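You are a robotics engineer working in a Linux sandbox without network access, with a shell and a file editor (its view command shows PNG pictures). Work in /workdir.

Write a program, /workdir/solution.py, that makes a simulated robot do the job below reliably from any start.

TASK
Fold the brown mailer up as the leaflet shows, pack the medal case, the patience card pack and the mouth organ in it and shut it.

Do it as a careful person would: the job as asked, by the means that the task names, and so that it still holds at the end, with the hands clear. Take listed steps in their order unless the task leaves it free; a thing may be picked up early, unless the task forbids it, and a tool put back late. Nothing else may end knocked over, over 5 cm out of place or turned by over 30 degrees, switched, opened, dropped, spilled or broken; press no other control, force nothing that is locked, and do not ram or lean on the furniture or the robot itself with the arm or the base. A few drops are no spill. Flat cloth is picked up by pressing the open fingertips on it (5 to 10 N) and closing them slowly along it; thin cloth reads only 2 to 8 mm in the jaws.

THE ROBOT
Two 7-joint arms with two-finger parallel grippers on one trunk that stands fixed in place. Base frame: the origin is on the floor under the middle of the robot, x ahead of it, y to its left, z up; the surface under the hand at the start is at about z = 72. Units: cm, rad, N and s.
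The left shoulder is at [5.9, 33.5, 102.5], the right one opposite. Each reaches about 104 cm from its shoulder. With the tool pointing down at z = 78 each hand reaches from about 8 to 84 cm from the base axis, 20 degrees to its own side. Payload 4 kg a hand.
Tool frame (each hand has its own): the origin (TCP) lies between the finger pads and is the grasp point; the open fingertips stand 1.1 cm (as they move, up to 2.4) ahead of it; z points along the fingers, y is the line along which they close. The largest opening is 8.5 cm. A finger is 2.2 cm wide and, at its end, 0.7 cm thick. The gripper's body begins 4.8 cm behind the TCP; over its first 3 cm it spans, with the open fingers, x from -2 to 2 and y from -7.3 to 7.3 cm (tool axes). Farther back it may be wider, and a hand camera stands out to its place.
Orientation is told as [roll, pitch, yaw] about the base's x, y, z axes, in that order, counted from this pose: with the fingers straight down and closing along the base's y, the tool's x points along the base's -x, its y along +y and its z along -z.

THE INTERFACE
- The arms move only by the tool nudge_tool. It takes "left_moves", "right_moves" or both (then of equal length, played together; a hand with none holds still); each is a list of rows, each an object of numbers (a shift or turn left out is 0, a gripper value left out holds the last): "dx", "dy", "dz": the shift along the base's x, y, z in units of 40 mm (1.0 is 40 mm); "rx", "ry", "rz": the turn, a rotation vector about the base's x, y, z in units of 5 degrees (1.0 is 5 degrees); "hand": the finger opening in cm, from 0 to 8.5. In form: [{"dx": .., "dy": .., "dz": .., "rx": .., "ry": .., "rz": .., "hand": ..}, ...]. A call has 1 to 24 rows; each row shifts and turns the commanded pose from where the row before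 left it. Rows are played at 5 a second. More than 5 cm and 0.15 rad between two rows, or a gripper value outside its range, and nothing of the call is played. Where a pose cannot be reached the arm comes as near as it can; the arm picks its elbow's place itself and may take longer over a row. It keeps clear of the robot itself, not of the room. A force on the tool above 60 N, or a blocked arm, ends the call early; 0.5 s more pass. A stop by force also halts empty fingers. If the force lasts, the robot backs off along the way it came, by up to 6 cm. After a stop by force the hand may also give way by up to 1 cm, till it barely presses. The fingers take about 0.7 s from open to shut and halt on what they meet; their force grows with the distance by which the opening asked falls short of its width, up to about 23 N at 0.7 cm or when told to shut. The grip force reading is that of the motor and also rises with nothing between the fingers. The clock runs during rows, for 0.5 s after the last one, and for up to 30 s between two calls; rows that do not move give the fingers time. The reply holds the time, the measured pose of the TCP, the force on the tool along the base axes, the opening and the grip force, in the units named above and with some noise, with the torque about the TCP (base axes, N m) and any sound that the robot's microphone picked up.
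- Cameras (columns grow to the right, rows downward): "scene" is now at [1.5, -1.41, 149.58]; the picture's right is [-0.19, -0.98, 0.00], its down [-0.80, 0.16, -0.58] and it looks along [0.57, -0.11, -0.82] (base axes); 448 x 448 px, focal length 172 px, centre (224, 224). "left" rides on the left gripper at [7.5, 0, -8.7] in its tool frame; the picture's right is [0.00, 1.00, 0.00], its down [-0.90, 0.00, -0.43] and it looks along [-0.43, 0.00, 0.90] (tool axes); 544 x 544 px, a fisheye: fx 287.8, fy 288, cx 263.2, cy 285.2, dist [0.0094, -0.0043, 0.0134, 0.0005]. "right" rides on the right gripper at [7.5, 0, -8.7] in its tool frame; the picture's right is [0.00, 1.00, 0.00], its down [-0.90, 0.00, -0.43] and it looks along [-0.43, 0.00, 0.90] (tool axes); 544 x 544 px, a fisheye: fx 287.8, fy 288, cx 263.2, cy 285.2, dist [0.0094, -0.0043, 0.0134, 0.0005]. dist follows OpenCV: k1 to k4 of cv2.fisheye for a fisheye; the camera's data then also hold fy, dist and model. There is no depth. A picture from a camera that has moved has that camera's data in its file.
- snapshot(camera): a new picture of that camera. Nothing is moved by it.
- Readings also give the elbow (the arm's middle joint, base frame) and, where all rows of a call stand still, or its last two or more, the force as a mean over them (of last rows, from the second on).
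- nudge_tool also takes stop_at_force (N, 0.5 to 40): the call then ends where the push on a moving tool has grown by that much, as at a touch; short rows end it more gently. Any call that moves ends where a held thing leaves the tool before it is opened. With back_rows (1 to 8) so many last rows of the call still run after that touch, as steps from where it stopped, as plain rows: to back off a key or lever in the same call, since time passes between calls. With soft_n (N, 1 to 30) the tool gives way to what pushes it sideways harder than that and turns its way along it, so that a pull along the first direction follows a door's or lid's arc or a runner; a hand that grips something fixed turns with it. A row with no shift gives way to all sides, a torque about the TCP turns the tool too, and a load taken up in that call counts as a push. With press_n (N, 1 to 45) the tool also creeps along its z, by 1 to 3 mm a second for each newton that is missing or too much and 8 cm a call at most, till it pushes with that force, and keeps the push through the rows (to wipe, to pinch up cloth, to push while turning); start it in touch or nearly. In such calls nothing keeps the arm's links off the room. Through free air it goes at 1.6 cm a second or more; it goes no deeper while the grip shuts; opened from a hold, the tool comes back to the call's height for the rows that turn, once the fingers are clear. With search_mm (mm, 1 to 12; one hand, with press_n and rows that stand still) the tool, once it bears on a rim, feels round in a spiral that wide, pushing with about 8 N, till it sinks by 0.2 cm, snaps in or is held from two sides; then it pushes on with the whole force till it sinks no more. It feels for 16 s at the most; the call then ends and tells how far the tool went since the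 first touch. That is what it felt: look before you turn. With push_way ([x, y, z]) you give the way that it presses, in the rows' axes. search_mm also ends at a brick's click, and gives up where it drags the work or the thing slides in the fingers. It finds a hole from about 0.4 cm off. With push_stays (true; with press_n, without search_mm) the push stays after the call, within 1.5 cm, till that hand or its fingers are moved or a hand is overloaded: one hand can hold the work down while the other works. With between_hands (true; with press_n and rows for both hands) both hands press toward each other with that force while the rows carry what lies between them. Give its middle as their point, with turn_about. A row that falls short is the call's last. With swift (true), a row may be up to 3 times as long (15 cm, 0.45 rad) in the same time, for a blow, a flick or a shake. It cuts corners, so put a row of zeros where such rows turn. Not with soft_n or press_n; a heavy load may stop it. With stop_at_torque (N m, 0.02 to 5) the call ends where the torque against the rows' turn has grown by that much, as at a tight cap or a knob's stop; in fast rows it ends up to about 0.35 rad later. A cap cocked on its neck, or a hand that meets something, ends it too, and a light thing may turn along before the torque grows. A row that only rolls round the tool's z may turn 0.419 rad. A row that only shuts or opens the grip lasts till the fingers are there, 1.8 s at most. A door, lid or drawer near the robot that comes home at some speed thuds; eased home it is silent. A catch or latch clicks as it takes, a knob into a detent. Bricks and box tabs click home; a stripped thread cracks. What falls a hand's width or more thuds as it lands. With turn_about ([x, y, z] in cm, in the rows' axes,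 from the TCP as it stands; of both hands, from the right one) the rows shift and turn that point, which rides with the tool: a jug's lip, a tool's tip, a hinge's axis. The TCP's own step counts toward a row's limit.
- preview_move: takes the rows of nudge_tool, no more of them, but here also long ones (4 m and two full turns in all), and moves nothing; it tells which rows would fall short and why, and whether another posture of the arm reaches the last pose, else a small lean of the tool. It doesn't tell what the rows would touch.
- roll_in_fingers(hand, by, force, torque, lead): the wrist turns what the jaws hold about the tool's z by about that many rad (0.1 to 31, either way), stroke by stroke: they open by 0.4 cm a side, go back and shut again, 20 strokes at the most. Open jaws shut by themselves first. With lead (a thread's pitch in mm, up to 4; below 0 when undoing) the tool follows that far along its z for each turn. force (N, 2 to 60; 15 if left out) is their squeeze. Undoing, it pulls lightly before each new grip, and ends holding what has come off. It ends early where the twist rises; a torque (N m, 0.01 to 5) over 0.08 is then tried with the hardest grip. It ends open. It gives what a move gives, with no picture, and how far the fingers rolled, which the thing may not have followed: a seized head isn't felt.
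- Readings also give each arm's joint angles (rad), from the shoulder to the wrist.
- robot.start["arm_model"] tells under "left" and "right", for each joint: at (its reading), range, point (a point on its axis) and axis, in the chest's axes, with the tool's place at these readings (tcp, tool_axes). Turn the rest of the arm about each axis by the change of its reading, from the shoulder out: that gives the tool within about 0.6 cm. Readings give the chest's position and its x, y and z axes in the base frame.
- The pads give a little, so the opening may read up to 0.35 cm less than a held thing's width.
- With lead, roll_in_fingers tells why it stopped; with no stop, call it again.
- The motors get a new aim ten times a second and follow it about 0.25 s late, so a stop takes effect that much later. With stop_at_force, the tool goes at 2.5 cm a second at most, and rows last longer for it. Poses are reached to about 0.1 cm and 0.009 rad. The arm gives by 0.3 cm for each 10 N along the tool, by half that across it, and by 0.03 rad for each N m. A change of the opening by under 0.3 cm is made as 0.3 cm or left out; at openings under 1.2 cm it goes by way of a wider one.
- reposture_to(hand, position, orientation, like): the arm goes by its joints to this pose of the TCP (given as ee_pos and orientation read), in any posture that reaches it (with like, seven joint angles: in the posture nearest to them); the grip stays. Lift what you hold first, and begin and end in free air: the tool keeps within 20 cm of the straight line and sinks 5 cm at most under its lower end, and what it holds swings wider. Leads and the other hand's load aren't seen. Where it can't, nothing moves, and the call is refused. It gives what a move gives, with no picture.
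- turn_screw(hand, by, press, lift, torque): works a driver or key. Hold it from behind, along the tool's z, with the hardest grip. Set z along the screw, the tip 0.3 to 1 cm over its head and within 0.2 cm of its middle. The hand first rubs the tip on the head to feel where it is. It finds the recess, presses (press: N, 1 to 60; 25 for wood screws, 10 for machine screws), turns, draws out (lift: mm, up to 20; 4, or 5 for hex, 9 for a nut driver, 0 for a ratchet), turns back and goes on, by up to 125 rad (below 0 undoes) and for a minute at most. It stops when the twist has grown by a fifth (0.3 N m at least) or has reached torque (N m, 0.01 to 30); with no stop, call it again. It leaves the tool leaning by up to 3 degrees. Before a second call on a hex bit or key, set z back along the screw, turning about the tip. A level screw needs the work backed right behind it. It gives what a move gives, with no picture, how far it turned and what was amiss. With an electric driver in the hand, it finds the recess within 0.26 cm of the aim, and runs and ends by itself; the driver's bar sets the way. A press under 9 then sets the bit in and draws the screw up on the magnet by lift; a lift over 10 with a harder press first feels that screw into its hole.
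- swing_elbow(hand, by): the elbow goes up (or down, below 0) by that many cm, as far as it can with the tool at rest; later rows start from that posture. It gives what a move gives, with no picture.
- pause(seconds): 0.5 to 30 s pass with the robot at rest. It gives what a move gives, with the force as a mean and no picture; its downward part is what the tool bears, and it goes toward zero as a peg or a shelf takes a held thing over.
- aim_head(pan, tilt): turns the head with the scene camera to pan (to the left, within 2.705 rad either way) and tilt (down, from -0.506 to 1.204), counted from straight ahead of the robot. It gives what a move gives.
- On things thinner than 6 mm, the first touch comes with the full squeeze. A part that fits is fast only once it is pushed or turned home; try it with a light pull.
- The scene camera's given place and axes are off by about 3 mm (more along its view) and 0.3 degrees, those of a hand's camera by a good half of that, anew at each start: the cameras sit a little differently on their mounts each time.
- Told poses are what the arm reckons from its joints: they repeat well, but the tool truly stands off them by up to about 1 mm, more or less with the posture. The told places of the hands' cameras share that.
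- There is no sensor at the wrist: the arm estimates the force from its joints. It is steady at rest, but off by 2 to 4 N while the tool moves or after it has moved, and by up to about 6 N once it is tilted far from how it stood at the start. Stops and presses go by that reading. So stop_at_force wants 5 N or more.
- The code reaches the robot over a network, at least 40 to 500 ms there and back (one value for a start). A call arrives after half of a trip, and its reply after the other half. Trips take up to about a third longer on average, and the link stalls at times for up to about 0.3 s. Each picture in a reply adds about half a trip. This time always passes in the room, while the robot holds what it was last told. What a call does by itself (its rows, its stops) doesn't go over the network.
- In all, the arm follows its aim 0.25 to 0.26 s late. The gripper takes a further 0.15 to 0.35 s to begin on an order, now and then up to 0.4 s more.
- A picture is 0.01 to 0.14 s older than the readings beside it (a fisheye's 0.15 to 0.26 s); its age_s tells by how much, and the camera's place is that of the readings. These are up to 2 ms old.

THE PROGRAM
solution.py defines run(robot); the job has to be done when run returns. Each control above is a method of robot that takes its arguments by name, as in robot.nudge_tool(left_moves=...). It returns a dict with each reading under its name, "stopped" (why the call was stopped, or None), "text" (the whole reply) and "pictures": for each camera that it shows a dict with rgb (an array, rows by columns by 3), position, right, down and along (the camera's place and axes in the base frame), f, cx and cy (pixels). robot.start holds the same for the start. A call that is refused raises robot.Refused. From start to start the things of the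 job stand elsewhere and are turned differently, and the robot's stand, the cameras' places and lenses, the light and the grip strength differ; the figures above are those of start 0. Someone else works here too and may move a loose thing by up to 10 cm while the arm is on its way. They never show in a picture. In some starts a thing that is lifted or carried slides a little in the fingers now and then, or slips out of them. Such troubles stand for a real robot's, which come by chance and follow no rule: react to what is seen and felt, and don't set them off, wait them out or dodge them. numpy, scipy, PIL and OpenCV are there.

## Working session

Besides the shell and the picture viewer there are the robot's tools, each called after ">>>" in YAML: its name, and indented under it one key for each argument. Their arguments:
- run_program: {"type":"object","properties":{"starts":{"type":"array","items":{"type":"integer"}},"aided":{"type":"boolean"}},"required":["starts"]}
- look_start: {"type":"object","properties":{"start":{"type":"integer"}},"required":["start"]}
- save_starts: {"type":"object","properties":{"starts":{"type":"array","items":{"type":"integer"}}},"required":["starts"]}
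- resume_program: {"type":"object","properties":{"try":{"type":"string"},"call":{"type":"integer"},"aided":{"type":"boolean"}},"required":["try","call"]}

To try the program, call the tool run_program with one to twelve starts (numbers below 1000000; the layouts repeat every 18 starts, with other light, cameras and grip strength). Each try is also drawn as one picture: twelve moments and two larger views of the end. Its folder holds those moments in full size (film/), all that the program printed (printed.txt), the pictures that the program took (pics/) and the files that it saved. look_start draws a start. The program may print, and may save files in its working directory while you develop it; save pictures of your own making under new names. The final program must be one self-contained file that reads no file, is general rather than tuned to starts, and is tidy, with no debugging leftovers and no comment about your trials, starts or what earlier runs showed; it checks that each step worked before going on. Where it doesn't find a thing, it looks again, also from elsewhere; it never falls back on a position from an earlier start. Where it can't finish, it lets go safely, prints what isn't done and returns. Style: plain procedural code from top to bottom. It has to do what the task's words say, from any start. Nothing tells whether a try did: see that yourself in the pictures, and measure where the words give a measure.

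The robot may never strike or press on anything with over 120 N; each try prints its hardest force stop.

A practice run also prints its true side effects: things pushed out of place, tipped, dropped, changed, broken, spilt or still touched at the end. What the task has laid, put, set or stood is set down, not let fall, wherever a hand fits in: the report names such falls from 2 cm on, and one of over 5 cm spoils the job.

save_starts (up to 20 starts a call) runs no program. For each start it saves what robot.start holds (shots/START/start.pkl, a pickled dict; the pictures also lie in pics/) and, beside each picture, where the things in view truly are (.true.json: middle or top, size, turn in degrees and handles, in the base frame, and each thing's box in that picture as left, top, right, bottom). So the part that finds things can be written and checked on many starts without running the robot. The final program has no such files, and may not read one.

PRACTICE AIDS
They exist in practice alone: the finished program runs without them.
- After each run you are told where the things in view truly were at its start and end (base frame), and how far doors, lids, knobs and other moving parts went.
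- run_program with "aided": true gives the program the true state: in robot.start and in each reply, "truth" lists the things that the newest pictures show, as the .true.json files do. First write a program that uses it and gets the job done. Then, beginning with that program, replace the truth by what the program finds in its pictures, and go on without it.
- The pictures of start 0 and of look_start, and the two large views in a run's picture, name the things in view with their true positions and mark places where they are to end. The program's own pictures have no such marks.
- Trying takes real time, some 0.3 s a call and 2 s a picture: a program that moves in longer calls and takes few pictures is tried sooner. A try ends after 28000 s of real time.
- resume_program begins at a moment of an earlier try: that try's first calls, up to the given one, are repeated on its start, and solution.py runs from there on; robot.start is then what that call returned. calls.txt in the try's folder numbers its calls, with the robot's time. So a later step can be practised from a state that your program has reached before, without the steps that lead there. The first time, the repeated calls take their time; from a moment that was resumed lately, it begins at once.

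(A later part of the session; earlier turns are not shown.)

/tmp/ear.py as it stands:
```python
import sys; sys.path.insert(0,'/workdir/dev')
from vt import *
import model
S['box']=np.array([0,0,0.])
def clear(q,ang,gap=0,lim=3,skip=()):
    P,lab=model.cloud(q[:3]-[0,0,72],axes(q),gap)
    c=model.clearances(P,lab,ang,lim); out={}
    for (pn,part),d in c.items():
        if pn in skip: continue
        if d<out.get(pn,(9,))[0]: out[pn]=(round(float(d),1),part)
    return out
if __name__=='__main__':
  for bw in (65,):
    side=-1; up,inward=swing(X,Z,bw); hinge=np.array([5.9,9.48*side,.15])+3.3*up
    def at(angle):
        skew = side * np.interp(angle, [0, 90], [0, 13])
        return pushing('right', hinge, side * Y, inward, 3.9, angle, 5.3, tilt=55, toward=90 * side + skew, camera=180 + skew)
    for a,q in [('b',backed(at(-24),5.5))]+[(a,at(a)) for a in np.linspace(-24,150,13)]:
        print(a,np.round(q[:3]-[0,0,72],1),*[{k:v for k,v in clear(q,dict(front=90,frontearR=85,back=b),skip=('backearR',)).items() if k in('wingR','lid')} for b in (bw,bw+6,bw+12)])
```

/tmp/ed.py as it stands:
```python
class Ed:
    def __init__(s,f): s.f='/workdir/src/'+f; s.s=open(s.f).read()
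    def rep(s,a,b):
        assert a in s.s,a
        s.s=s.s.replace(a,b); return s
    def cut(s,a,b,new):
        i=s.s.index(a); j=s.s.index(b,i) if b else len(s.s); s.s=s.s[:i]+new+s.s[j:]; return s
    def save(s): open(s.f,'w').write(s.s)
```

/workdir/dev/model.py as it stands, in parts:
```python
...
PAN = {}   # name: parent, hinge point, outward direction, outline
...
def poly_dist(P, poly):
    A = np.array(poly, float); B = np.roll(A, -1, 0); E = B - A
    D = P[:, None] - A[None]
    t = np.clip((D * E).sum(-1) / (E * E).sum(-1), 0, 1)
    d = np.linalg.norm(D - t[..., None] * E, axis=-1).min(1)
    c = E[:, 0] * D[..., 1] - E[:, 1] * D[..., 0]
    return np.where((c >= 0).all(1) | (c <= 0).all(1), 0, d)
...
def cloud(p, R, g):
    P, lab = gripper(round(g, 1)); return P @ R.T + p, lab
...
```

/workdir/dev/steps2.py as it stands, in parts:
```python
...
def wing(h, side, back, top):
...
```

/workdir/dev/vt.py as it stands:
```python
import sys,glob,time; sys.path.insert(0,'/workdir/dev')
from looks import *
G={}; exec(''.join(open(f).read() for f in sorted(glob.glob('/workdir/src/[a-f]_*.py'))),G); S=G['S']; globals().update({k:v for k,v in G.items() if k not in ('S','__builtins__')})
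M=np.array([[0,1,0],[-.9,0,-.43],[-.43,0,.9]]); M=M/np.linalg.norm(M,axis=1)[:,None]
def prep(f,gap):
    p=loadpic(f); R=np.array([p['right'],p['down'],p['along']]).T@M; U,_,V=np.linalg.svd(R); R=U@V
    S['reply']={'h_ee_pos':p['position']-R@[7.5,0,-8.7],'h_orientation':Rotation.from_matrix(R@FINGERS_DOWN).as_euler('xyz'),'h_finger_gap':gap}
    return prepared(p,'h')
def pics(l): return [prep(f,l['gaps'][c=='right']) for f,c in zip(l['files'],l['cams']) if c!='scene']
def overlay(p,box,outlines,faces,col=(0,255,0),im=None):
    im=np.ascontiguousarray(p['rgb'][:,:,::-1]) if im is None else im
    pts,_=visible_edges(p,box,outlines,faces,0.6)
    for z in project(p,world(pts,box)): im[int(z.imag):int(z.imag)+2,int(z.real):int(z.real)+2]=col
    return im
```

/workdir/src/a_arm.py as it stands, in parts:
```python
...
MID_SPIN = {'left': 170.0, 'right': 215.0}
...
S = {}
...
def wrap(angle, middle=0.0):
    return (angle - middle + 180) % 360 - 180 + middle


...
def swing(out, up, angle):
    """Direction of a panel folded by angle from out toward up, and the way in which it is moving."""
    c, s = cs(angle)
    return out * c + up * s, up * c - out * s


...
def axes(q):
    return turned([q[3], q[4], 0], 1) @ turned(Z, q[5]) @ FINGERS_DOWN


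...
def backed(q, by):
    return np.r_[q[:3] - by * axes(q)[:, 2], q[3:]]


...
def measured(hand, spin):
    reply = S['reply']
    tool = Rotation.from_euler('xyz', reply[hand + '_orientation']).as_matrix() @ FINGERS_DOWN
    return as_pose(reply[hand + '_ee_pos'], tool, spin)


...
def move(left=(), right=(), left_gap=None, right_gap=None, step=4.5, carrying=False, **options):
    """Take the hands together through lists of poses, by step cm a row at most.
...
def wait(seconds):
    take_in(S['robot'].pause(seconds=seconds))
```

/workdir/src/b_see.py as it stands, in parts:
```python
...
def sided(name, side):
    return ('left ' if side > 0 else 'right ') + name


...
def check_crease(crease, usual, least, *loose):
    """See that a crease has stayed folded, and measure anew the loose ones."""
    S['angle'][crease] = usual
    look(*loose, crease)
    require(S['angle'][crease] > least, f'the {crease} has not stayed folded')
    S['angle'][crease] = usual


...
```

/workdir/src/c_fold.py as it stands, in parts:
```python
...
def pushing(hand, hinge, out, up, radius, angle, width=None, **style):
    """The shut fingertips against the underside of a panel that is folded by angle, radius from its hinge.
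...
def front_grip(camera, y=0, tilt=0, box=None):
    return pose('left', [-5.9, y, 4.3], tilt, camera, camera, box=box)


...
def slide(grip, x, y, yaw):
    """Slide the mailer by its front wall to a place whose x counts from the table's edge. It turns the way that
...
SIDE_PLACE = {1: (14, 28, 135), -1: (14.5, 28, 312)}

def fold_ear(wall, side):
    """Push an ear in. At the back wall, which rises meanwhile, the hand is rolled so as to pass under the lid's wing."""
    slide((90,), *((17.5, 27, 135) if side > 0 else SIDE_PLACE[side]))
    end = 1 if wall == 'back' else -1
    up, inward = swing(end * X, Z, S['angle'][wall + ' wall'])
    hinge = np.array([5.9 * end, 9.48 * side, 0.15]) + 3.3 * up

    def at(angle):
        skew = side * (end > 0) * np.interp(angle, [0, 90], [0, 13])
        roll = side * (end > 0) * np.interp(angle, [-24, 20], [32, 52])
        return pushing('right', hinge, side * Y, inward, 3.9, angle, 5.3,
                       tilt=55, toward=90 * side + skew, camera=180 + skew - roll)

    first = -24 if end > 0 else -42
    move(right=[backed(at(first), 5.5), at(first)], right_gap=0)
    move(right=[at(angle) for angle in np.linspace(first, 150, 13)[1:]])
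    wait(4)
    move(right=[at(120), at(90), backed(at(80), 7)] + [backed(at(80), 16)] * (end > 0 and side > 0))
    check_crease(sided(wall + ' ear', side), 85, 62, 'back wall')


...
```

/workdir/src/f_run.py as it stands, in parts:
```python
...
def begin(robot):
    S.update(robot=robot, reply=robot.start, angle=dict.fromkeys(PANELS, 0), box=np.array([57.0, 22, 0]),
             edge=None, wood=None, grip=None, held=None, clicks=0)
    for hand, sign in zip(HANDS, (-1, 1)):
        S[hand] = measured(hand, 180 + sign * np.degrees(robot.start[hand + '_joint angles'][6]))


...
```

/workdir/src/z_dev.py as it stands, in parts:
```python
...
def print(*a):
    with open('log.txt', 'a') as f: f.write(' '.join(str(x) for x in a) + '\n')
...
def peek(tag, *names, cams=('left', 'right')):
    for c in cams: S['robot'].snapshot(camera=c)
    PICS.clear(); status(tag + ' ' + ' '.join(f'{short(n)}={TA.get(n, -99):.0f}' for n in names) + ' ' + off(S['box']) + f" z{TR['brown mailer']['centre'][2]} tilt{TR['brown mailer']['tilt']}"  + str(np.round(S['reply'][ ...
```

```bash
cd /workdir; cat dev/model.py; ls runs | tail -12; cat runs/050*/log.txt | cut -c1-200; cat /tmp/ear3.py
```

```text
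"""offline geometry: blank panels, gripper cloud, clearances"""
import numpy as np, cv2
from functools import lru_cache
from scipy.spatial.transform import Rotation as Rot
from scipy.spatial import cKDTree
def mir(P, sx, sy): return [(x * sx, y * sy) for x, y in P]
PAN = {}   # name: parent, hinge point, outward direction, outline
PAN['base'] = (None, None, None, [(-5.9, -9.82), (5.9, -9.82), (5.9, 9.82), (-5.9, 9.82)])
for n, sx in (('front', -1), ('back', 1)):
    PAN[n] = ('base', (5.9 * sx, 0), (sx, 0), mir([(5.9, -9.48), (13.2, -9.48), (13.2, 9.48), (5.9, 9.48)], sx, 1))
    for m, sy in (('L', 1), ('R', -1)):
        PAN[n + 'ear' + m] = (n, (0, 9.48 * sy), (0, sy), mir([(6.3, 9.48), (13.0, 9.48), (12.8, 12.3), (11.5, 14.8), (6.3, 14.8)], sx, sy))
PAN['lid'] = ('back', (13.2, 0), (1, 0), [(13.2, -8.7), (24.65, -8.7), (24.65, 8.7), (13.2, 8.7)])
PAN['flap'] = ('lid', (24.65, 0), (1, 0), [(24.65, -8.2), (29, -8.2), (30.5, -7.5), (31.2, -6), (31.2, 6), (30.5, 7.5), (29, 8.2), (24.65, 8.2)])
for m, sy in (('L', 1), ('R', -1)):
    PAN['wing' + m] = ('lid', (0, 8.7 * sy), (0, sy), mir([(13.3, 8.7), (23.5, 8.7), (21.3, 15), (17, 15), (14.8, 11.8)], 1, sy))
    PAN['outer' + m] = ('base', (0, 9.82 * sy), (0, sy), mir([(-5.9, 9.82), (5.9, 9.82), (5.9, 17.12), (-5.9, 17.12)], 1, sy))
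    PAN['top' + m] = ('outer' + m, (0, 17.12 * sy), (0, sy), mir([(-5.6, 17.12), (5.6, 17.12), (5.6, 17.81), (-5.6, 17.81)], 1, sy))
    PAN['inner' + m] = ('top' + m, (0, 17.81 * sy), (0, sy), mir([(-5.6, 17.81), (5.6, 17.81), (5.3, 24.7), (4.1, 25), (-4.1, 25), (-5.3, 24.7)], 1, sy))
def frames(ang):
    T = {}
    for n, (par, H, u, _) in PAN.items():
        if par is None: T[n] = (np.eye(3), np.zeros(3)); continue
        R = Rot.from_rotvec(np.cross([u[0], u[1], 0], [0, 0, 1]) * np.radians(ang.get(n, 0))).as_matrix()
        H = np.array([H[0], H[1], 0.15]); Rp, tp = T[par]
        T[n] = (Rp @ R, Rp @ (H - R @ H) + tp)
    return T
def poly_dist(P, poly):
    A = np.array(poly, float); B = np.roll(A, -1, 0); E = B - A
    D = P[:, None] - A[None]
    t = np.clip((D * E).sum(-1) / (E * E).sum(-1), 0, 1)
    d = np.linalg.norm(D - t[..., None] * E, axis=-1).min(1)
    c = E[:, 0] * D[..., 1] - E[:, 1] * D[..., 0]
    return np.where((c >= 0).all(1) | (c <= 0).all(1), 0, d)
def box_pts(x, y, z, s=0.35):
    g = [np.linspace(a, b, max(2, int(np.ceil(abs(b - a) / s)) + 1)) for a, b in (x, y, z)]
    P = np.stack(np.meshgrid(*g, indexing='ij'), -1)
    m = np.ones(P.shape[:3], bool); m[1:-1, 1:-1, 1:-1] = False
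    return P[m]
def link(a, b, r, w):
    a, b = np.array(a), np.array(b); L = np.linalg.norm(b - a); e = (b - a) / L; n = np.array([-e[1], e[0]])
    Q = box_pts((-w, w), (0, L), (-r, r), 0.45)
    yz = a + Q[:, 1:2] * e + Q[:, 2:3] * n
    out = [np.c_[Q[:, 0], yz]]
    for c in (a, b):
        out.append(np.array([(x, c[0] + r * np.cos(t), c[1] + r * np.sin(t)) for x in np.linspace(-w, w, 6) for t in np.linspace(0, 6.28, 9)]))
    return np.vstack(out)
def cyl(r, z0, z1): return np.array([(r * np.cos(t), r * np.sin(t), z) for z in np.arange(z0, z1 + .01, 0.75) for t in np.linspace(0, 6.28, 32)])
def tip_len(gap): return np.sqrt(5.75**2 - (gap / 2 - 0.57)**2) - 3.3
@lru_cache(None)
def gripper(g):
    zt = tip_len(g); zb = -13.76; h = g / 2; al = np.radians(np.interp(g, [0, 2.7, 5, 8.5], [46, 33, 21, 0]) - 6.8)
    parts = {'pad': box_pts((-1.1, 1.1), (h, h + .7), (zt - 3.75, zt), 0.25), 'finger': box_pts((-1.1, 1.1), (h + .7, h + 1.28), (zt - 4.3, zt - .55), 0.3),
             'pivot': link((h + .78, zt - 4.35), (h + 2.52, zt - 4.95), .6, 1.35),
             'elbow': link((h + 2.52, zt - 4.95), (3.06 + 3.17 * np.cos(al) + 0.1, zb + 5.49 + 3.17 * np.sin(al)), .6, 1.35),
             'knuckle': link((1.27, zb + 6.14), (h + .78, zt - 4.35), .6, 1.95)}
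    parts = {k: np.vstack([v, v * [1, -1, 1]]) for k, v in parts.items()}
    parts['palm'] = box_pts((-2, 2), (-3.7, 3.7), (-8, -5.6), 0.6)
    parts['body'] = cyl(3.8, -14.5, -8.0); parts['wrist'] = cyl(4.6, -34, -14.5)
    parts['cam'] = box_pts((3.8, 9.6), (-1.5, 1.5), (-11.3, -8.3), 0.6)
    parts['smallbox'] = box_pts((-5.4, -3), (-1.75, 1.75), (-12, -8.2), 0.6)
    parts['vision'] = box_pts((3, 8.2), (-4.6, 4.6), (-17.5, -14.5), 0.7)
    return np.vstack(list(parts.values())), np.concatenate([[k] * len(v) for k, v in parts.items()])
def cloud(p, R, g):
    P, lab = gripper(round(g, 1)); return P @ R.T + p, lab
def clearances(P, lab, ang, lim=1.0):
    """{(panel, part): distance} below lim; P in the box frame"""
    out = {}
    for n, (R, t) in frames(ang).items():
        Q = (P - t) @ R; dz = np.abs(Q[:, 2] - 0.15); m = dz < lim + 0.15
        if not m.any(): continue
        d = np.hypot(poly_dist(Q[m, :2], PAN[n][3]), np.maximum(dz[m] - 0.15, 0)) - np.where(dz[m] < 0.15, 1e-3, 0)
        for part in set(lab[m][d < lim]): out[(n, part)] = d[lab[m] == part].min()
    return out
def hands_gap(A, B):
    d, j = cKDTree(A[0]).query(B[0]); i = d.argmin(); return d[i], A[1][j[i]], B[1][i]
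def draw(clouds, ang, views=((0, 90), (-90, 0), (180, 0)), size=420, span=60):
    """orthographic views: (azimuth of the eye, elevation)"""
    tiles = []
    for az, el in views:
        a, e = np.radians([az, el]); f = np.array([np.cos(a) * np.cos(e), np.sin(a) * np.cos(e), np.sin(e)]); r = np.array([-np.sin(a), np.cos(a), 0]); u = np.cross(f, r)
        px = lambda P: np.c_[size / 2 + (P - [0, 0, 8]) @ r * size / span, size / 2 - (P - [0, 0, 8]) @ u * size / span].astype(np.int32)
        im = np.full((size, size, 3), 255, np.uint8)
        for (P, _), col in zip(clouds, ((200, 120, 60), (60, 60, 220))):
            q = px(P); q = q[(q >= 0).all(1) & (q < size).all(1)]; im[q[:, 1], q[:, 0]] = col
        for n, (R, t) in frames(ang).items():
            cv2.polylines(im, [px(np.array([(x, y, .15) for x, y in PAN[n][3]]) @ R.T + t)], True, (0, 90, 0), 1)
        tiles.append(im)
    return np.hstack(tiles)
045_start3
045_start7
046_start12
047_start12
048_start12
049_start0
049_start1
049_start2
049_start4
049_start5
049_start6
050_start1
appr BW=68 LW=0 LBE=-0 LOW=0 FW=90 0.1,0.1,0 z72.2 tilt0[0.8,1.2,-0.6,1.9,-0.6,-1.1,-1.5] t=174 |l e[0,0,0] F[2,0,3] g0.3 |r e[0,0.1,0.2] F[0,2,1] g0
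5 BW=70 LW=0 LBE=6 LOW=0 FW=90 0.1,0.1,-1 z72.2 tilt0[0.7,1.2,-0.6,2.0,-0.5,-1.1,-1.7] t=176 |l e[0,0,0] F[-1,0,4] g0.3 |r e[0,0,0] F[0,4,1] g0
34 BW=88 LW=0 LBE=12 LOW=0 FW=92 0.1,0.1,-1 z72.4 tilt2[0.6,1.1,-0.7,2.0,-0.4,-1.0,-1.7] t=178 |l e[0,0,0] F[0,-1,4] g0.3 |r e[-0.1,0.1,0] F[-2,3,1] g0
63 BW=106 LW=0 LBE=20 LOW=-4 FW=91 0.3,0.1,-1 z72.3 tilt1[0.5,1.1,-0.7,2.0,-0.3,-0.9,-1.7] t=179 |l e[0.3,0.1,0.2] F[5,-1,5] g0.3 |r e[-0.7,0.4,0.4] F[-8,3,7] g0
92 BW=108 LW=0 LBE=21 LOW=-5 FW=92 0.6,0.6,-1 z72.4 tilt1[0.4,1.1,-0.7,1.9,-0.2,-0.7,-1.7] t=181 |l e[0.8,0.3,0.2] F[15,2,4] g0.3 |r e[-1.5,0.3,0.1] F[-19,0,7] g0
121 BW=109 LW=-2 LBE=21 LOW=-6 FW=92 0.8,0.9,0 z72.4 tilt2[0.4,1.2,-0.7,1.9,-0.2,-0.7,-1.7] t=182 |l e[1.0,0.3,0.3] F[20,1,2] g0.3 |r e[-2.0,0.3,0] F[-22,-1,6] g0
edge 39.80000000000017 cpu 1
from ear import *
import itertools
bw=65; side=-1; up,inward=swing(X,Z,bw); hinge=np.array([5.9,9.48*side,.15])+3.3*up
ql=front_grip(90); CL=model.cloud(ql[:3]-[0,0,72],axes(ql),0.3)
for roll,sk,by,tilt in itertools.product((40,50,60),(13,20),(45,90),(55,)):
    def at(angle):
        skew = side * np.interp(angle, [0, by], [0, sk])
        return pushing('right', hinge, side * Y, inward, 3.9, angle, 5.3, tilt=tilt, toward=90 * side + skew, camera=180 + skew-side*roll)
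    worst={}
    line=[]
    for a in np.linspace(-24,150,13):
        q=at(a); b0=np.interp(a,[5,34,63,92,121,150],[65,82,92,88,75,63]); w=(9,)
        for b in (b0-8,b0,b0+4):
            c=clear(q,dict(front=90,frontearR=85,back=b),skip=('backearR',))
            w=min(w,c.pop('wingR',(9,)))
            for k,v in c.items():
                if v<worst.get(k,(1.9,))[0:1] : worst[k]=(v[0],str(v[1]),int(a))
        P,lab=C=model.cloud(q[:3]-[0,0,72],axes(q),0); m=~np.isin(lab,('pad','finger')); t=(float(round(P[m,2].min(),1)),str(lab[m][P[m,2].argmin()]),int(a))
        worst['table']=min(worst.get('table',(9,)),t); worst['hand']=min(worst.get('hand',9),float(round(model.hands_gap(CL,C)[0],1)))
        line.append(f'{w[0]}')
    print(roll,sk,by,tilt,'|',*line,'|',worst)
```

```bash
cd /tmp; cat > ear5.py <<'E'
from ear import *
import itertools
poly=model.PAN['backearL'][3]
def need(P,th):
    up,inw=swing(X,Z,th); D=P-[5.9,9.48,.15]; h=D@up; a=D[:,1]; b=D@inw
    r=np.hypot(a,b); ph=np.degrees(np.arctan2(b,a))+np.degrees(0.15/np.maximum(r,.5)); ph=np.where(ph<-90,ph+360,ph)
    m=model.poly_dist(np.c_[5.9+h,9.48+r],poly)==0
    if not m.any(): return -99,0,0
    i=np.where(m,ph,-999).argmax(); return ph[i],h[i],r[i]
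def sim(at,bw,K=24,verbose=False):
    th=bw; out=[]; worst={}
    for a in np.arange(-24,151,10.):
        q=at(a); P,lab=model.cloud(q[:3]-[0,0,72],axes(q),0); F=P[np.isin(lab,('pad','finger','pivot'))]
        def E(t):
            p=max(0,need(F,t)[0]); return (t-bw)**2/2/K+(p*p/30 if p<15 else p-7.5)
        ts=np.arange(th-14,th+14,1.); th=ts[np.argmin([E(t) for t in ts])]
        ph,h,r=need(F,th); out.append((a,th,ph,h,r))
        for d in (-5,0,6):
          for k,v in clear(q,dict(front=90,frontearL=85,back=th+d),skip=('backearL',),lim=2.5).items():
            if v[0]<worst.get(k,(2.5,))[0]: worst[k]=(v[0],str(v[1]),int(a))
        m=~np.isin(lab,('pad','finger')); worst['table']=min(worst.get('table',(9,)),(float(round(P[m,2].min(),1)),str(lab[m][P[m,2].argmin()]),int(a)))
    return np.array(out),worst
def mk(bw,h,rollr,tilt=55,plan=0,rad=3.9,sk=13):
    up,inward=swing(X,Z,bw+plan); hinge=np.array([5.9,9.48,.15])+h*up
    def at(angle):
        skew=np.interp(angle,[0,90],[0,sk]); roll=np.interp(angle,[-24,20],rollr)
        return pushing('right',hinge,Y,inward,rad,angle,5.3,tilt=tilt,toward=90+skew,camera=180+skew-roll)
    return at
if __name__=='__main__':
  for bw,h,rr,tilt in [(66,3.3,(0,0),55),(66,3.3,(32,52),55),(66,2,(0,0),55),(66,2,(32,52),55),(66,2,(20,30),55),(66,1.6,(0,0),55),(66,1.6,(25,35),55),(66,2,(0,0),63),(66,2,(20,30),63),(66,1.6,(20,30),63)]:
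    o,w=sim(mk(bw,h,rr,tilt),bw)
    print(h,rr,tilt,'th',o[3::2,1].astype(int),'ph',o[3::2,2].astype(int),'h',np.round(o[3::2,3],1)); print('    ',w)
E
python3 ear5.py
```

```text
3.3 (0, 0) 55 th [ 72  85  96 104 122  95  67  54] ph [  4   9  16  27  16 133 126 138] h [3.9 4.4 4.2 4.8 4.1 4.7 3.4 2.7]
     {'wingL': (0.0, 'elbow', 56), 'table': (0.7, 'elbow', -24), 'outerL': (1.3, 'finger', 6), 'innerL': (1.8, 'elbow', 6), 'topL': (2.2, 'finger', 6), 'back': (-0.0, 'pad', 96), 'lid': (1.5, 'finger', 106), 'frontearL': (1.1, 'knuckle', 126)}
3.3 (32, 52) 55 th [73 88 76 80 68 61 57 54] ph [  7  12  45  61  85 104 122 138] h [3.5 4.2 3.  4.6 3.4 3.  2.7 2.7]
     {'wingL': (1.0, 'elbow', 26), 'innerL': (2.1, 'cam', -24), 'table': (1.4, 'elbow', -24), 'outerL': (2.0, 'pad', 56), 'frontearL': (0.9, 'knuckle', 126), 'back': (2.0, 'finger', 116), 'base': (2.2, 'pad', 116)}
2 (0, 0) 55 th [71 85 84 74 67 62 60 58] ph [  6  16  37  63  85 105 124 142] h [2.6 3.2 3.5 2.5 2.1 2.1 1.7 1.7]
     {'wingL': (0.7, 'elbow', 56), 'outerL': (0.1, 'finger', 16), 'table': (-0.5, 'elbow', -24), 'topL': (1.1, 'finger', 6), 'innerL': (0.6, 'elbow', 16), 'back': (1.5, 'pad', 96), 'base': (1.3, 'finger', 146), 'frontearL': (0.4, 'knuckle', 116)}
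2 (32, 52) 55 th [72 81 72 72 67 63 60 58] ph [  9  24  48  66  85 105 124 142] h [2.2 2.9 1.4 2.8 2.1 1.8 1.6 1.7]
     {'innerL': (1.0, 'cam', -24), 'wingL': (2.2, 'elbow', -24), 'table': (0.2, 'elbow', -24), 'outerL': (0.8, 'pad', 56), 'topL': (1.6, 'cam', 146), 'base': (1.0, 'pad', 116), 'frontearL': (-0.0, 'pivot', 126), 'back': (1.9, 'finger', 116)}
2 (20, 30) 55 th [72 83 81 73 67 63 60 58] ph [  8  21  42  65  86 105 124 142] h [2.5 3.1 3.3 3.  2.4 1.8 1.7 1.7]
     {'wingL': (1.4, 'elbow', 26), 'innerL': (1.8, 'knuckle', 6), 'table': (-0.3, 'elbow', -24), 'outerL': (0.5, 'pad', 16), 'topL': (1.7, 'finger', 16), 'back': (1.8, 'pad', 66), 'base': (1.0, 'finger', 126), 'frontearL': (0.4, 'knuckle', 136)}
1.6 (0, 0) 55 th [71 82 80 73 67 63 61 60] ph [  6  20  41  64  85 105 124 144] h [2.2 2.8 3.  2.8 1.7 1.7 1.3 1.4]
     {'wingL': (1.1, 'elbow', 46), 'outerL': (-0.0, 'pad', 16), 'topL': (0.8, 'finger', 6), 'innerL': (0.3, 'elbow', 16), 'table': (-0.8, 'elbow', -24), 'back': (1.6, 'pad', 96), 'base': (0.9, 'finger', 146), 'frontearL': (0.3, 'knuckle', 116)}
1.6 (25, 35) 55 th [72 80 77 71 67 64 61 60] ph [  9  25  46  66  85 105 125 144] h [2.1 2.6 2.7 2.3 1.7 1.5 1.3 1.4]
     {'outerL': (0.3, 'pad', 16), 'innerL': (1.2, 'cam', -24), 'wingL': (2.1, 'elbow', -24), 'table': (-0.5, 'elbow', -24), 'topL': (1.5, 'knuckle', 6), 'back': (2.0, 'pad', 56), 'base': (0.7, 'finger', 116), 'frontearL': (-0.0, 'knuckle', 136)}
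2 (0, 0) 63 th [71 85 79 73 67 62 60 60] ph [  6  15  40  64  85 105 124 144] h [2.6 3.2 2.6 2.4 2.1 2.1 1.7 1. ]
     {'outerL': (0.4, 'finger', 6), 'topL': (0.6, 'elbow', 136), 'innerL': (-0.0, 'elbow', 16), 'table': (-1.9, 'elbow', -24), 'wingL': (2.2, 'elbow', 46), 'back': (1.5, 'pad', 96), 'base': (1.3, 'finger', 136), 'frontearL': (0.5, 'knuckle', 116)}
2 (20, 30) 63 th [72 83 81 73 66 63 61 58] ph [  8  21  41  64  86 105 124 142] h [2.4 3.  3.3 3.  1.2 1.8 1.4 1.7]
     {'innerL': (0.5, 'cam', -24), 'table': (-1.6, 'elbow', -24), 'outerL': (0.8, 'elbow', 116), 'topL': (0.7, 'elbow', 116), 'wingL': (2.4, 'elbow', 36), 'back': (1.7, 'pad', 76), 'base': (0.9, 'finger', 116), 'frontearL': (0.2, 'knuckle', 136)}
1.6 (20, 30) 63 th [72 79 77 72 66 64 62 60] ph [  8  24  44  65  86 105 125 144] h [2.  2.5 2.7 2.5 0.8 1.5 1.  1.4]
     {'outerL': (0.4, 'elbow', 116), 'innerL': (0.2, 'cam', -24), 'table': (-1.9, 'elbow', -24), 'topL': (0.3, 'elbow', 116), 'back': (1.8, 'pad', 76), 'base': (0.5, 'finger', 116), 'frontearL': (0.1, 'elbow', 126)}
```

```bash
cd /tmp; cat > ear6.py <<'E'
from ear5 import *
def mk2(bw,A,H,rollr,tilt=55,rad=3.9,sk=13):
    up,inward=swing(X,Z,bw)
    def at(angle):
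        hinge=np.array([5.9,9.48,.15])+np.interp(angle,A,H)*up
        skew=np.interp(angle,[0,90],[0,sk]); roll=np.interp(angle,[-24,20],rollr)
        return pushing('right',hinge,Y,inward,rad,angle,5.3,tilt=tilt,toward=90+skew,camera=180+skew-roll)
    return at
for bw,A,H,rr,tilt in [(68,[-24,10,70,120],[3.3,2.2,2.2,3.0],(32,52),55),(68,[-24,10,70,120],[3.3,2.0,2.0,3.0],(25,40),55),(68,[-24,15,70,120],[3.3,1.8,1.8,3.0],(32,45),55),(68,[-24,25,70,120],[3.3,1.8,1.6,3.0],(32,35),55)]:
  for K in (24,32):
    o,w=sim(mk2(bw,A,H,rr,tilt),bw,K)
    print(H,rr,tilt,'th',o[3::2,1].astype(int),'ph',o[3::2,2].astype(int),'h',np.round(o[3::2,3],1)); print('    ',w)
E
python3 ear6.py
```

```text
[3.3, 2.2, 2.2, 3.0] (32, 52) 55 th [75 85 74 75 69 64 60 57] ph [  8  22  48  65  85 105 122 140] h [2.6 3.1 1.9 3.1 2.5 2.5 2.5 2.5]
     {'wingL': (1.4, 'elbow', -24), 'innerL': (1.3, 'cam', 56), 'table': (1.5, 'cam', 16), 'outerL': (0.9, 'pad', 56), 'topL': (2.3, 'elbow', 56), 'base': (1.7, 'pad', 106), 'frontearL': (0.6, 'pivot', 126), 'back': (2.0, 'finger', 116)}
[3.3, 2.2, 2.2, 3.0] (32, 52) 55 th [76 94 78 80 70 63 58 55] ph [  7  15  47  64  85 105 122 139] h [2.6 3.3 2.2 3.4 2.6 2.4 2.4 2.4]
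     {'wingL': (1.3, 'elbow', 26), 'innerL': (1.3, 'cam', 56), 'table': (1.5, 'cam', 16), 'outerL': (0.9, 'pad', 56), 'topL': (2.3, 'elbow', 56), 'base': (1.7, 'pad', 106), 'frontearL': (0.6, 'pivot', 126), 'back': (2.1, 'finger', 116)}
[3.3, 2.0, 2.0, 3.0] (25, 40) 55 th [75 85 82 72 69 64 60 57] ph [  8  22  43  67  85 105 123 140] h [2.6 3.  3.2 2.  2.4 2.4 2.6 2.5]
     {'wingL': (1.3, 'elbow', -24), 'table': (1.2, 'elbow', -24), 'outerL': (0.7, 'pad', 16), 'innerL': (2.0, 'knuckle', 16), 'topL': (1.9, 'finger', 16), 'back': (1.8, 'pad', 56), 'base': (1.7, 'pad', 96), 'frontearL': (0.7, 'knuckle', 136)}
[3.3, 2.0, 2.0, 3.0] (25, 40) 55 th [ 76  93 103 102  74  63  59  55] ph [  7  16  26  56  85 105 122 139] h [2.7 3.2 3.9 4.  2.7 2.4 2.6 2.4]
     {'wingL': (-0.0, 'elbow', 56), 'table': (1.2, 'elbow', -24), 'outerL': (0.7, 'pad', 16), 'innerL': (2.0, 'knuckle', 16), 'topL': (1.9, 'finger', 16), 'back': (1.4, 'pad', 66), 'base': (1.7, 'pad', 96), 'frontearL': (0.7, 'knuckle', 136)}
[3.3, 1.8, 1.8, 3.0] (32, 45) 55 th [74 83 80 75 69 64 61 57] ph [  8  24  45  66  85 105 123 140] h [2.4 2.7 2.9 3.  2.3 2.4 2.7 2.5]
     {'wingL': (1.4, 'elbow', -24), 'innerL': (1.7, 'cam', 66), 'table': (1.5, 'cam', 16), 'outerL': (0.6, 'pad', 16), 'topL': (1.9, 'knuckle', 16), 'back': (2.1, 'pad', 46), 'base': (1.6, 'pad', 96), 'frontearL': (0.6, 'knuckle', 136)}
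[3.3, 1.8, 1.8, 3.0] (32, 45) 55 th [76 90 90 77 69 63 59 55] ph [  8  20  39  65  85 105 122 139] h [2.6 2.9 3.3 3.1 2.3 2.3 2.6 2.4]
     {'wingL': (1.4, 'elbow', -24), 'innerL': (1.7, 'cam', 66), 'table': (1.5, 'cam', 16), 'outerL': (0.6, 'pad', 16), 'topL': (1.9, 'knuckle', 16), 'back': (2.1, 'pad', 46), 'base': (1.6, 'pad', 96), 'frontearL': (0.6, 'knuckle', 136)}
[3.3, 1.8, 1.6, 3.0] (32, 35) 55 th [75 83 80 74 69 64 60 57] ph [  7  23  45  66  85 105 122 140] h [2.9 2.8 2.9 2.5 2.1 2.3 2.5 2.5]
     {'wingL': (1.4, 'elbow', -24), 'innerL': (2.0, 'knuckle', 16), 'table': (1.5, 'elbow', -24), 'outerL': (0.6, 'pad', 16), 'topL': (1.9, 'finger', 16), 'back': (1.8, 'pad', 66), 'base': (1.6, 'pad', 96), 'frontearL': (0.9, 'knuckle', 136)}
[3.3, 1.8, 1.6, 3.0] (32, 35) 55 th [76 91 91 76 69 63 58 55] ph [  7  18  38  65  85 105 122 139] h [2.9 3.  3.3 2.7 2.1 2.3 2.4 2.4]
     {'wingL': (0.8, 'elbow', 36), 'innerL': (2.0, 'knuckle', 16), 'table': (1.5, 'elbow', -24), 'outerL': (0.6, 'pad', 16), 'topL': (1.9, 'finger', 16), 'back': (1.7, 'pad', 66), 'base': (1.6, 'pad', 96), 'frontearL': (0.9, 'knuckle', 136)}
```

```bash
cd /workdir; python3 - <<'E'
import sys; sys.path.insert(0,'/tmp')
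from ed import Ed
e=Ed('c_fold.py')
e.cut('def fold_ear','    first = -24','''def fold_ear(wall, side):
    """Push an ear in. The back wall gives way meanwhile, so its ears are pushed low down, with the hand rolled
    so as to pass under the lid's wing."""
    slide((90,), *((17.5, 27, 135) if side > 0 else SIDE_PLACE[side]))
    end = 1 if wall == 'back' else -1
    up, inward = swing(end * X, Z, S['angle'][wall + ' wall'])

    def at(angle):
        height, skew, roll = 3.3, 0, 0
        if end > 0:
            height = np.interp(angle, [-24, 15, 70, 120], [3.3, 1.8, 1.8, 3])
            skew, roll = side * np.interp(angle, [0, 90], [0, 13]), side * np.interp(angle, [-24, 20], [32, 48])
        return pushing('right', np.array([5.9 * end, 9.48 * side, 0.15]) + height * up, side * Y, inward, 3.9, angle, 5.3,
                       tilt=55, toward=90 * side + skew, camera=180 + skew - roll)

''').save()
E
cat > /tmp/body_ear.txt <<'E'
begin(robot)
side = SIDE
S['edge'] = EDGE; S['box'] = np.array(BOX); S['grip'] = (90,)
S['angle'].update({'front wall': 90, 'back wall': BWA, 'left front ear': 85})
if side < 0: S['angle'].update({'left back ear': 85, 'right front ear': 85})
S['left'] = measured('left', front_grip(90)[5]); S['right'] = measured('right', wrap(S['box'][2], MID_SPIN['right']))
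up, inward = swing(X, Z, BWA)
def at(angle):
    height = np.interp(angle, [-24, 15, 70, 120], [3.3, 1.8, 1.8, 3])
    skew, roll = side * np.interp(angle, [0, 90], [0, 13]), side * np.interp(angle, [-24, 20], [32, 48])
    return pushing('right', np.array([5.9, 9.48 * side, 0.15]) + height * up, side * Y, inward, 3.9, angle, 5.3, tilt=55, toward=90 * side + skew, camera=180 + skew - roll)
N = ('back wall', sided('wing', side), sided('back ear', side), sided('outer wall', side), sided('front ear', side))
move(right=[backed(at(-24), 5.5), at(-24)], right_gap=0)
A = np.linspace(-24, 150, 13)
for k in range(1, 13, 2):
    move(right=[at(a) for a in A[k:k + 2]]); peek(f'{A[k+1]:.0f}', *N, cams=('right',))
wait(4)
move(right=[at(120), at(90), backed(at(80), 7)] + [backed(at(80), 16)] * (side > 0))
check_crease(sided('back ear', side), 85, 62, 'back wall')
E
sed 's/SIDE/1/; s/EDGE/39.8/; s/BOX/[57.3,27,135.]/; s/BWA/69/' /tmp/body_ear.txt | ./mk
```

```text
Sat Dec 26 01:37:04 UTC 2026
```

>>> resume_program:
  try: "049_start1"
  call: 57
  aided: true

```text
start 1: the program ran to its end; ended at 192 s after 18 calls; force stops 0; side effects: post box front is still touched; picture: runs/051_start1/film.png
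truly, at the start (base frame, cm): brown mailer middle [60.1, 22.2, 72.1], turned -80.0 degrees; medal case middle [70.7, -26.1, 74.0], turned -113.0 degrees; brown mailer inside top [60.5, 22.2, 72.3], turned -80.0 degrees; patience card pack middle [61.6, -22.4, 74.0], turned -127.0 degrees; mouth organ middle [53.4, -17.6, 74.1], turned -111.0 degrees; brown mailer front wall middle [50.7, 20.5, 72.1], turned to 0.0 degrees (shut 90.0, open 0.0); yellow job board middle [61.8, -21.9, 72.6], turned -117.0 degrees; brown mailer left front ear middle [48.7, 32.5, 72.1], turned to -0.0 degrees (shut 90.0, open 0.0); brown mailer right front ear middle [52.9, 8.6, 72.1], turned to -0.0 degrees (shut 90.0, open 0.0); brown mailer left outer wall middle [57.7, 35.5, 72.1], turned to -0.0 degrees (shut 90.0, open 0.0); brown mailer right outer wall middle [62.4, 8.9, 72.1], turned to -0.0 degrees (shut 90.0, open 0.0); brown mailer left wall top middle [57.0, 39.4, 72.1], turned to 0.0 degrees (shut 90.0, open 0.0); brown mailer back wall middle [69.5, 23.9, 72.1], turned to -0.0 degrees (shut 90.0, open 0.0); brown mailer right wall top middle [63.1, 5.0, 72.1], turned to 0.0 degrees (shut 90.0, open 0.0); brown mailer left inner wall middle [56.3, 43.3, 72.1], turned to 0.0 degrees (shut 90.0, open 0.0); brown mailer left back ear middle [67.2, 35.8, 72.1], turned to 0.0 degrees (shut 90.0, open 0.0)
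truly, at the end (base frame, cm): brown mailer middle [57.4, 27.0, 72.2], turned 45.0 degrees; medal case middle [70.7, -26.1, 74.0], turned -113.0 degrees; brown mailer inside top [57.1, 27.3, 72.3], turned 45.0 degrees; patience card pack middle [61.6, -22.4, 74.0], turned -127.0 degrees; mouth organ middle [53.4, -17.6, 74.1], turned -111.0 degrees; brown mailer front wall middle [61.6, 22.9, 75.8], turned to 90.2 degrees (shut 90.0, open 0.0); brown mailer left front ear middle [52.9, 17.8, 75.7], turned to 84.2 degrees (shut 90.0, open 0.0); brown mailer right front ear middle [70.4, 31.2, 75.7], turned to -9.7 degrees (shut 90.0, open 0.0); brown mailer left inner wall middle [42.4, 11.8, 72.2], turned to -0.0 degrees (shut 90.0, open 0.0); brown mailer back wall middle [51.8, 32.5, 75.3], turned to 58.2 degrees (shut 90.0, open 0.0); brown mailer left back ear middle [46.5, 23.9, 76.5], turned to 82.0 degrees (shut 90.0, open 0.0); brown mailer left wall top middle [45.1, 14.6, 72.2], turned to 0.8 degrees (shut 90.0, open 0.0); brown mailer left outer wall middle [47.9, 17.4, 72.2], turned to 0.0 degrees (shut 90.0, open 0.0); brown mailer right outer wall middle [66.9, 36.7, 72.2], turned to 0.1 degrees (shut 90.0, open 0.0); brown mailer right back ear middle [60.4, 41.1, 75.1], turned to -0.2 degrees (shut 90.0, open 0.0); brown mailer lid middle [48.3, 36.0, 83.3], turned to 0.4 degrees (shut 90.0, open 0.0)
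truly, parts that move: brown mailer front wall turns from 90 (shut) to 0 (open) degrees: 0 at the start, 0 to 92.2 on the way, 90.2 at the end; brown mailer left front ear turns from 90 (shut) to 0 (open) degrees: -0 at the start, -0 to 84.3 on the way, 84.2 at the end; brown mailer right front ear turns from 90 (shut) to 0 (open) degrees: -0 at the start, -9.7 to -0 on the way, -9.7 at the end; brown mailer left outer wall turns from 90 (shut) to 0 (open) degrees: -0 at the start, -0 to -0 on the way, 0 at the end; brown mailer right outer wall turns from 90 (shut) to 0 (open) degrees: -0 at the start, -0 to 0.1 on the way, 0.1 at the end; brown mailer left wall top turns from 90 (shut) to 0 (open) degrees: 0 at the start, 0 to 0.8 on the way, 0.8 at the end; brown mailer back wall turns from 90 (shut) to 0 (open) degrees: -0 at the start, -0 to 82.7 on the way, 58.2 at the end; brown mailer right wall top turns from 90 (shut) to 0 (open) degrees: 0 at the start, 0 to 0 on the way, 0 at the end
```

```bash
cd /workdir; ./lg 1 | cut -c1-200; cat runs/049_start1/log.txt | cut -c1-220; grep -n "" runs/049_start1/calls.txt | sed -n 85,135p | cut -c1-150
```

```text
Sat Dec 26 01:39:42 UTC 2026
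runs/051_start1 75 191.6 s snapshot
5 BW=68 LW=0 LBE=8 LOW=0 LFE=84 0.1,0.1,-1 z72.2 tilt0[0.7,1.2,-0.6,2.0,-0.5,-1.1,-1.7] t=176 |l e[0,0,0] F[2,0,3] g0.3 |r e[0.1,0,0] F[-1,2,1] g0
34 BW=73 LW=0 LBE=29 LOW=0 LFE=84 0.1,0.1,-1 z72.3 tilt2[0.6,1.2,-0.6,2.0,-0.4,-1.0,-1.7] t=177 |l e[0.1,0,0] F[2,-1,3] g0.3 |r e[0,0,-0.1] F[-2,2,-1] g0
63 BW=83 LW=0 LBE=57 LOW=0 LFE=84 0.1,0.1,-1 z72.2 tilt0[0.5,1.2,-0.6,2.0,-0.2,-0.9,-1.7] t=178 |l e[0,0,0] F[0,-1,5] g0.3 |r e[0,0,0.1] F[-1,3,1] g0
92 BW=77 LW=0 LBE=88 LOW=0 LFE=84 0,0.1,0 z72.2 tilt0[0.4,1.2,-0.6,1.9,-0.2,-0.8,-1.7] t=179 |l e[0,0,0] F[1,0,4] g0.3 |r e[0,0,-0.1] F[-1,2,-1] g0
121 BW=67 LW=0 LBE=119 LOW=0 LFE=84 0,0.1,0 z72.2 tilt0[0.4,1.2,-0.6,1.8,-0.2,-0.7,-1.7] t=181 |l e[0,0,0] F[0,-1,4] g0.3 |r e[0,0,0] F[-1,2,2] g0
150 BW=62 LW=0 LBE=144 LOW=0 LFE=84 0,0.1,0 z72.2 tilt0[0.5,1.2,-0.6,1.8,-0.2,-0.6,-1.7] t=183 |l e[0,0,0] F[1,1,6] g0.3 |r e[0,0,-0.1] F[0,2,1] g0
  [main] 191s [57.4, 27.0, 135.0] was 0.1,0.1,0 saw -0.1,0,0 m .24 BW=58>58 LBE=82>84 
edge 39.8 cpu 3
  [find_blank] 19s [60.1, 22.2, 10.0] was -3.1,0.3,-10 saw -0.1,0.3,0 m .14 .14 
  [find_blank] 33s [60.1, 22.2, 10.0] was -0.1,0.3,0 saw -0.1,0.3,0 m .14 .14 
  [shove] 61s [47.8, 25.3, 21.0] was 0.4,0.6,-1 saw -0.1,0.3,-0 m .19 .19 
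  [fold_front_wall] 99s [47.9, 25.5, 20.0] was -0.3,0.1,1 saw 0.1,0.2,-0 m .20 FW=85>84 
  [fold_back_wall] 114s [57.3, 27.2, 135.0] was -0.1,0.1,0 saw 0.1,0.1,-1 m .21 FW=85>86 
  [fold_back_wall] 141s [57.4, 27.4, 135.0] was -0.1,0.3,-0 saw 0,-0.1,-0 m .20 .20 BW=73>73 
  [fold_ear] 167s [57.4, 27.0, 135.0] was 0.1,0.1,0 saw -0.2,-0.2,1 m .26 BW=68>69 LFE=84>85 
  [fold_ear] 185s [57.5, 27.1, 136.0] was 0.1,0.2,-1 saw -0.1,-0.2,0 m .24 BW=72>74 LBE=10>8 
FAILED the left back ear has not stayed folded t=185 |l e[0,0,0] F[-1,-3,6] g0.3 |r e[0,0,0] F[0,3,0] g0
Try 1 failed: the left back ear has not stayed folded.
NOTE free_hands ['right hand out of reach, approached as far as the arm can: row 2 (row 2: joint 4 at its end (1 is at the shoulder); short by 0.9 c']
  [attempt] 222s [57.5, 27.2, 136.0] was -0.1,0,-0 saw 0.2,0.1,-1 m .18 .18 BW=72>74 LBE=10>15 
  [take_front_wall] 249s [57.5, 27.2, 136.0] was 0.2,0.1,-1 saw 0,0,-1 m .23 
  [fold_ear] 269s [57.4, 27.0, 135.0] was 0.1,0.1,0 saw -0.1,-0.1,1 m .25 BW=64>64 LBE=81>82 
  [fold_ear] 298s [54.1, 27.9, 312.0] was 0.1,0.2,0 saw -0.1,0,0 m .23 BW=64>63 RFE=87>86 
  [fold_ear] 314s [54.3, 27.9, 312.0] was -0.1,0.1,0 saw 0,-0.1,0 m .19 BW=60>57 RBE=83>86 
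  [fold_side_wall] 327s [54.2, 28.3, 312.0] was 0.3,-0.1,0 saw 0,-0.1,0 m .22 
NOTE lock_side_wall ['heard: click, click']
  [fold_side_wall] 349s [54.1, 28.5, 312.0] was 0.4,-0.2,0 saw -0.5,-0.1,-2 m .20 ROW=90>90 
  [take_front_wall] 374s [54.1, 28.5, 312.0] was -0.5,-0.1,-2 saw 0.3,0.1,0 m .27 
  [fold_side_wall] 388s [53.8, 28.0, 135.0] was 0,0,0 saw 0.1,0,0 m .26 
FAILED a side wall has not clicked home t=410 |l e[0,-0.1,0] F[0,1,1] g0.3 |r e[0,0,0] F[-1,2,0] g0
Try 1 failed: a side wall has not clicked home.
  [attempt] 436s [53.8, 27.9, 135.0] was 0.2,-0.1,0 saw 0,0.1,-0 m .26 BW=88>88 LOW=0>94 LWT=69>13 LIW=109>102 
  [take_front_wall] 458s [53.8, 27.9, 135.0] was 0,0.1,-0 saw 0.2,0,0 m .30 
  [fold_side_wall] 466s [53.8, 28.2, 135.0] was -0.1,0.1,0 saw -0.1,0.1,0 m .22 
BIG lock_side_wall t=504 |l e[0.9,1.5,0.1] F[15,18,2] g0.5 |r e[1.1,1.6,0.9] F[-20,-29,36] g0
BIG lock_side_wall t=509 |l e[1.0,1.6,0.3] F[18,20,0] g0.6 |r e[0.2,-0.8,2.3] F[-21,-23,31] g2.6
FAILED a side wall has not clicked home t=515 |l e[0.1,-0.1,0.2] F[0,-1,5] g0.3 |r e[0.6,-0.7,0.3] F[-1,3,0] g0
Try 2 failed: a side wall has not clicked home.
  [attempt] 542s [55.3, 29.5, 135.0] was 0,2.1,0 saw 0,0.2,-0 m .26 BW=88>88 LOW=0>56 LWT=54>15 LIW=64>100 
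  [take_front_wall] 564s [55.3, 29.5, 135.0] was 0,0.2,-0 saw 0.2,0.1,-0 m .32 
  [fold_side_wall] 571s [53.8, 28.0, 135.0] was 0,0,0 saw 0.1,0,0 m .24 
BIG lock_side_wall t=609 |l e[0.6,1.3,0] F[12,19,1] g0.4 |r e[1.6,1.4,1.8] F[-15,-29,46] g0
NOTE lock_side_wall ['stopped in row 1 (right hand): the force on the tool passed its limit at 60 N (the readings are from after the stop); the commande']
Try 3 failed: stopped in row 1 (right hand): the force on the tool passed its limit at 60 N (the readings are from after the stop); the commanded pose is now the measured one.
  [attempt] 636s [54.5, 29.5, 135.0] was -0.5,1.6,0 saw 0,0.1,-1 m .25 BW=88>88 LOW=0>53 LWT=53>13 LIW=53>100 
  [take_front_wall] 652s [54.5, 29.5, 135.0] was 0,0.1,-1 saw 0.1,0.1,-1 m .30 
  [fold_side_wall] 659s [53.9, 28.1, 135.0] was 0,0.1,0 saw 0,0,-0 m .23 
BIG lock_side_wall t=698 |l e[0.6,1.4,0] F[13,19,0] g0.4 |r e[1.5,1.7,1.7] F[-15,-29,46] g0
BIG lock_side_wall t=703 |l e[0.7,1.4,0] F[14,19,0] g0.5 |r e[0,-2.0,3.4] F[-19,-27,46] g2.5
FAILED a side wall has not clicked home t=709 |l e[0,0.1,0] F[-1,0,1] g0.3 |r e[0.6,-0.7,0.3] F[0,2,-1] g0
Try 4 failed: a side wall has not clicked home.
Stopped: four tries have failed. Not done: the left side wall, packing the medal case, packing the patience card pack, packing the mouth organ, the flap, the right wing, the left wing, shutting the lid.
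edge 39.80000000000017 cpu 103
85:85 258.2 s nudge_tool
86:86 261.3 s nudge_tool
87:87 265.9 s pause
88:88 267.9 s nudge_tool
89:89 269.0 s pause
90:90 269.2 s snapshot
91:91 269.4 s snapshot
92:92 276.7 s nudge_tool
93:93 278.4 s nudge_tool
94:94 285.4 s nudge_tool
95:95 288.1 s nudge_tool
96:96 291.1 s nudge_tool
97:97 295.8 s pause
98:98 297.4 s nudge_tool
99:99 298.5 s pause
100:100 298.6 s snapshot
101:101 298.9 s snapshot
102:102 301.1 s nudge_tool
103:103 303.0 s nudge_tool
104:104 306.1 s nudge_tool
105:105 310.8 s pause
106:106 312.7 s nudge_tool
107:107 313.8 s pause
108:108 314.0 s snapshot
109:109 314.2 s snapshot
110:110 316.4 s nudge_tool
111:111 317.8 s nudge_tool
112:112 319.0 s nudge_tool
113:113 322.1 s nudge_tool
114:114 324.0 s nudge_tool
115:115 325.4 s nudge_tool
116:116 326.6 s pause
117:117 326.7 s snapshot
118:118 327.0 s snapshot
119:119 330.2 s nudge_tool
120:120 332.8 s nudge_tool
121:121 335.6 s nudge_tool
122:122 336.7 s nudge_tool
123:123 338.1 s nudge_tool
124:124 339.4 s nudge_tool
125:125 341.6 s nudge_tool
126:126 342.9 s nudge_tool
127:127 344.3 s nudge_tool
128:128 346.3 s nudge_tool
129:129 347.7 s nudge_tool
130:130 348.8 s pause
131:131 349.0 s snapshot
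132:132 349.2 s snapshot
133:133 353.6 s nudge_tool
134:134 364.9 s reposture_to
135:135 366.4 s nudge_tool
```

```bash
cd /workdir; sed -n 136,175p runs/049_start1/calls.txt | tr '\n' ';'; ls runs/049_start1/pics | tr '\n' ' '; cat dev/looks.py
```

```text
136 367.4 s nudge_tool;137 373.2 s nudge_tool;138 374.4 s pause;139 374.5 s snapshot;140 374.8 s snapshot;141 377.6 s nudge_tool;142 379.4 s nudge_tool;143 384.8 s nudge_tool;144 386.8 s nudge_tool;145 387.9 s pause;146 388.0 s snapshot;147 388.3 s snapshot;148 392.9 s nudge_tool;149 395.6 s nudge_tool;150 398.4 s nudge_tool;151 399.5 s nudge_tool;152 400.7 s nudge_tool;153 401.9 s nudge_tool;154 404.0 s nudge_tool;155 405.3 s nudge_tool;156 406.5 s nudge_tool;157 408.6 s nudge_tool;158 409.9 s nudge_tool;159 413.4 s nudge_tool;160 414.6 s nudge_tool;161 418.0 s nudge_tool;162 420.8 s nudge_tool;163 423.5 s reposture_to;164 427.1 s nudge_tool;165 430.4 s reposture_to;166 434.9 s nudge_tool;167 436.0 s pause;168 436.1 s snapshot;169 436.4 s snapshot;170 447.4 s nudge_tool;171 454.5 s reposture_to;172 456.9 s nudge_tool;173 458.1 s pause;174 458.2 s snapshot;175 458.5 s snapshot;000_left.json 000_left.png 000_right.json 000_right.png 000_scene.json 000_scene.png 007_left.json 007_left.png 008_right.json 008_right.png 012_left.json 012_left.png 013_right.json 013_right.png 022_left.json 022_left.png 023_right.json 023_right.png 037_left.json 037_left.png 038_right.json 038_right.png 047_left.json 047_left.png 048_right.json 048_right.png 060_left.json 060_left.png 061_right.json 061_right.png 072_left.json 072_left.png 073_right.json 073_right.png 082_left.json 082_left.png 083_right.json 083_right.png 096_left.json 096_left.png 097_right.json 097_right.png 104_left.json 104_left.png 105_right.json 105_right.png 115_left.json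 115_left.png 116_right.json 116_right.png 126_left.json 126_left.png 127_right.json 127_right.png 135_left.json 135_left.png 136_right.json 136_right.png 145_left.json 145_left.png 146_right.json 146_right.png 160_left.json 160_left.png 161_right.json 161_right.png 170_left.json 170_left.png 171_right.json 171_right.png 177_left.json 177_left.png 178_right.json 178_right.png 201_left.json 201_left.png 202_right.json 202_right.png 208_left.json 208_left.png 209_right.json 209_right.png 214_left.json 214_left.png 215_right.json 215_right.png 241_left.json 241_left.png 242_right.json 242_right.png 248_left.json 248_left.png 249_right.json 249_right.png 254_left.json 254_left.png 255_right.json 255_right.png 276_left.json 276_left.png 277_right.json 277_right.png 282_left.json 282_left.png 283_right.json 283_right.png 288_left.json 288_left.png 289_right.json 289_right.png import sys,json,glob,cv2,numpy as np
def loadpic(p):
    c=json.load(open(p[:-4]+'.json')); c={k:(np.array(v) if isinstance(v,list) else v) for k,v in c.items()}; c['rgb']=cv2.imread(p)[:,:,::-1].copy(); return c
def looks(run):
    d=sorted(glob.glob('/workdir/runs/'+run+'*'))[-1]; L=[json.loads(l) for l in open(d+'/looks.jsonl')]
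    files=[f for f in sorted(glob.glob(d+'/pics/*.png')) if not f.split('/')[-1].startswith('000')]
    need=sum(len(l['cams']) for l in L); files=files[-need:] if len(files)>need else files; i=0
    for l in L:
        l['files']=files[i:i+len(l['cams'])]; i+=len(l['cams'])
        assert all(c in f for c,f in zip(l['cams'],l['files'])),(l['cams'],l['files'])
    return L
def sheet(ims,out='/workdir/pics/s.png',w=4,size=380):
    ims=[cv2.resize(i,(size,size),interpolation=cv2.INTER_AREA) for i in ims]
    while len(ims)%w: ims.append(ims[0]*0)
    cv2.imwrite(out,np.vstack([np.hstack(ims[i:i+w]) for i in range(0,len(ims),w)]))
if __name__=='__main__':
    L=looks(sys.argv[1]); ims=[]
    for k in map(int,sys.argv[2:]):
        for f in L[k]['files']:
            im=cv2.imread(f); cv2.putText(im,f"{k} {L[k]['tag']} {f.split('_')[-1][0]}",(5,25),0,0.9,(0,255,255),2); ims.append(im)
    sheet(ims)
```

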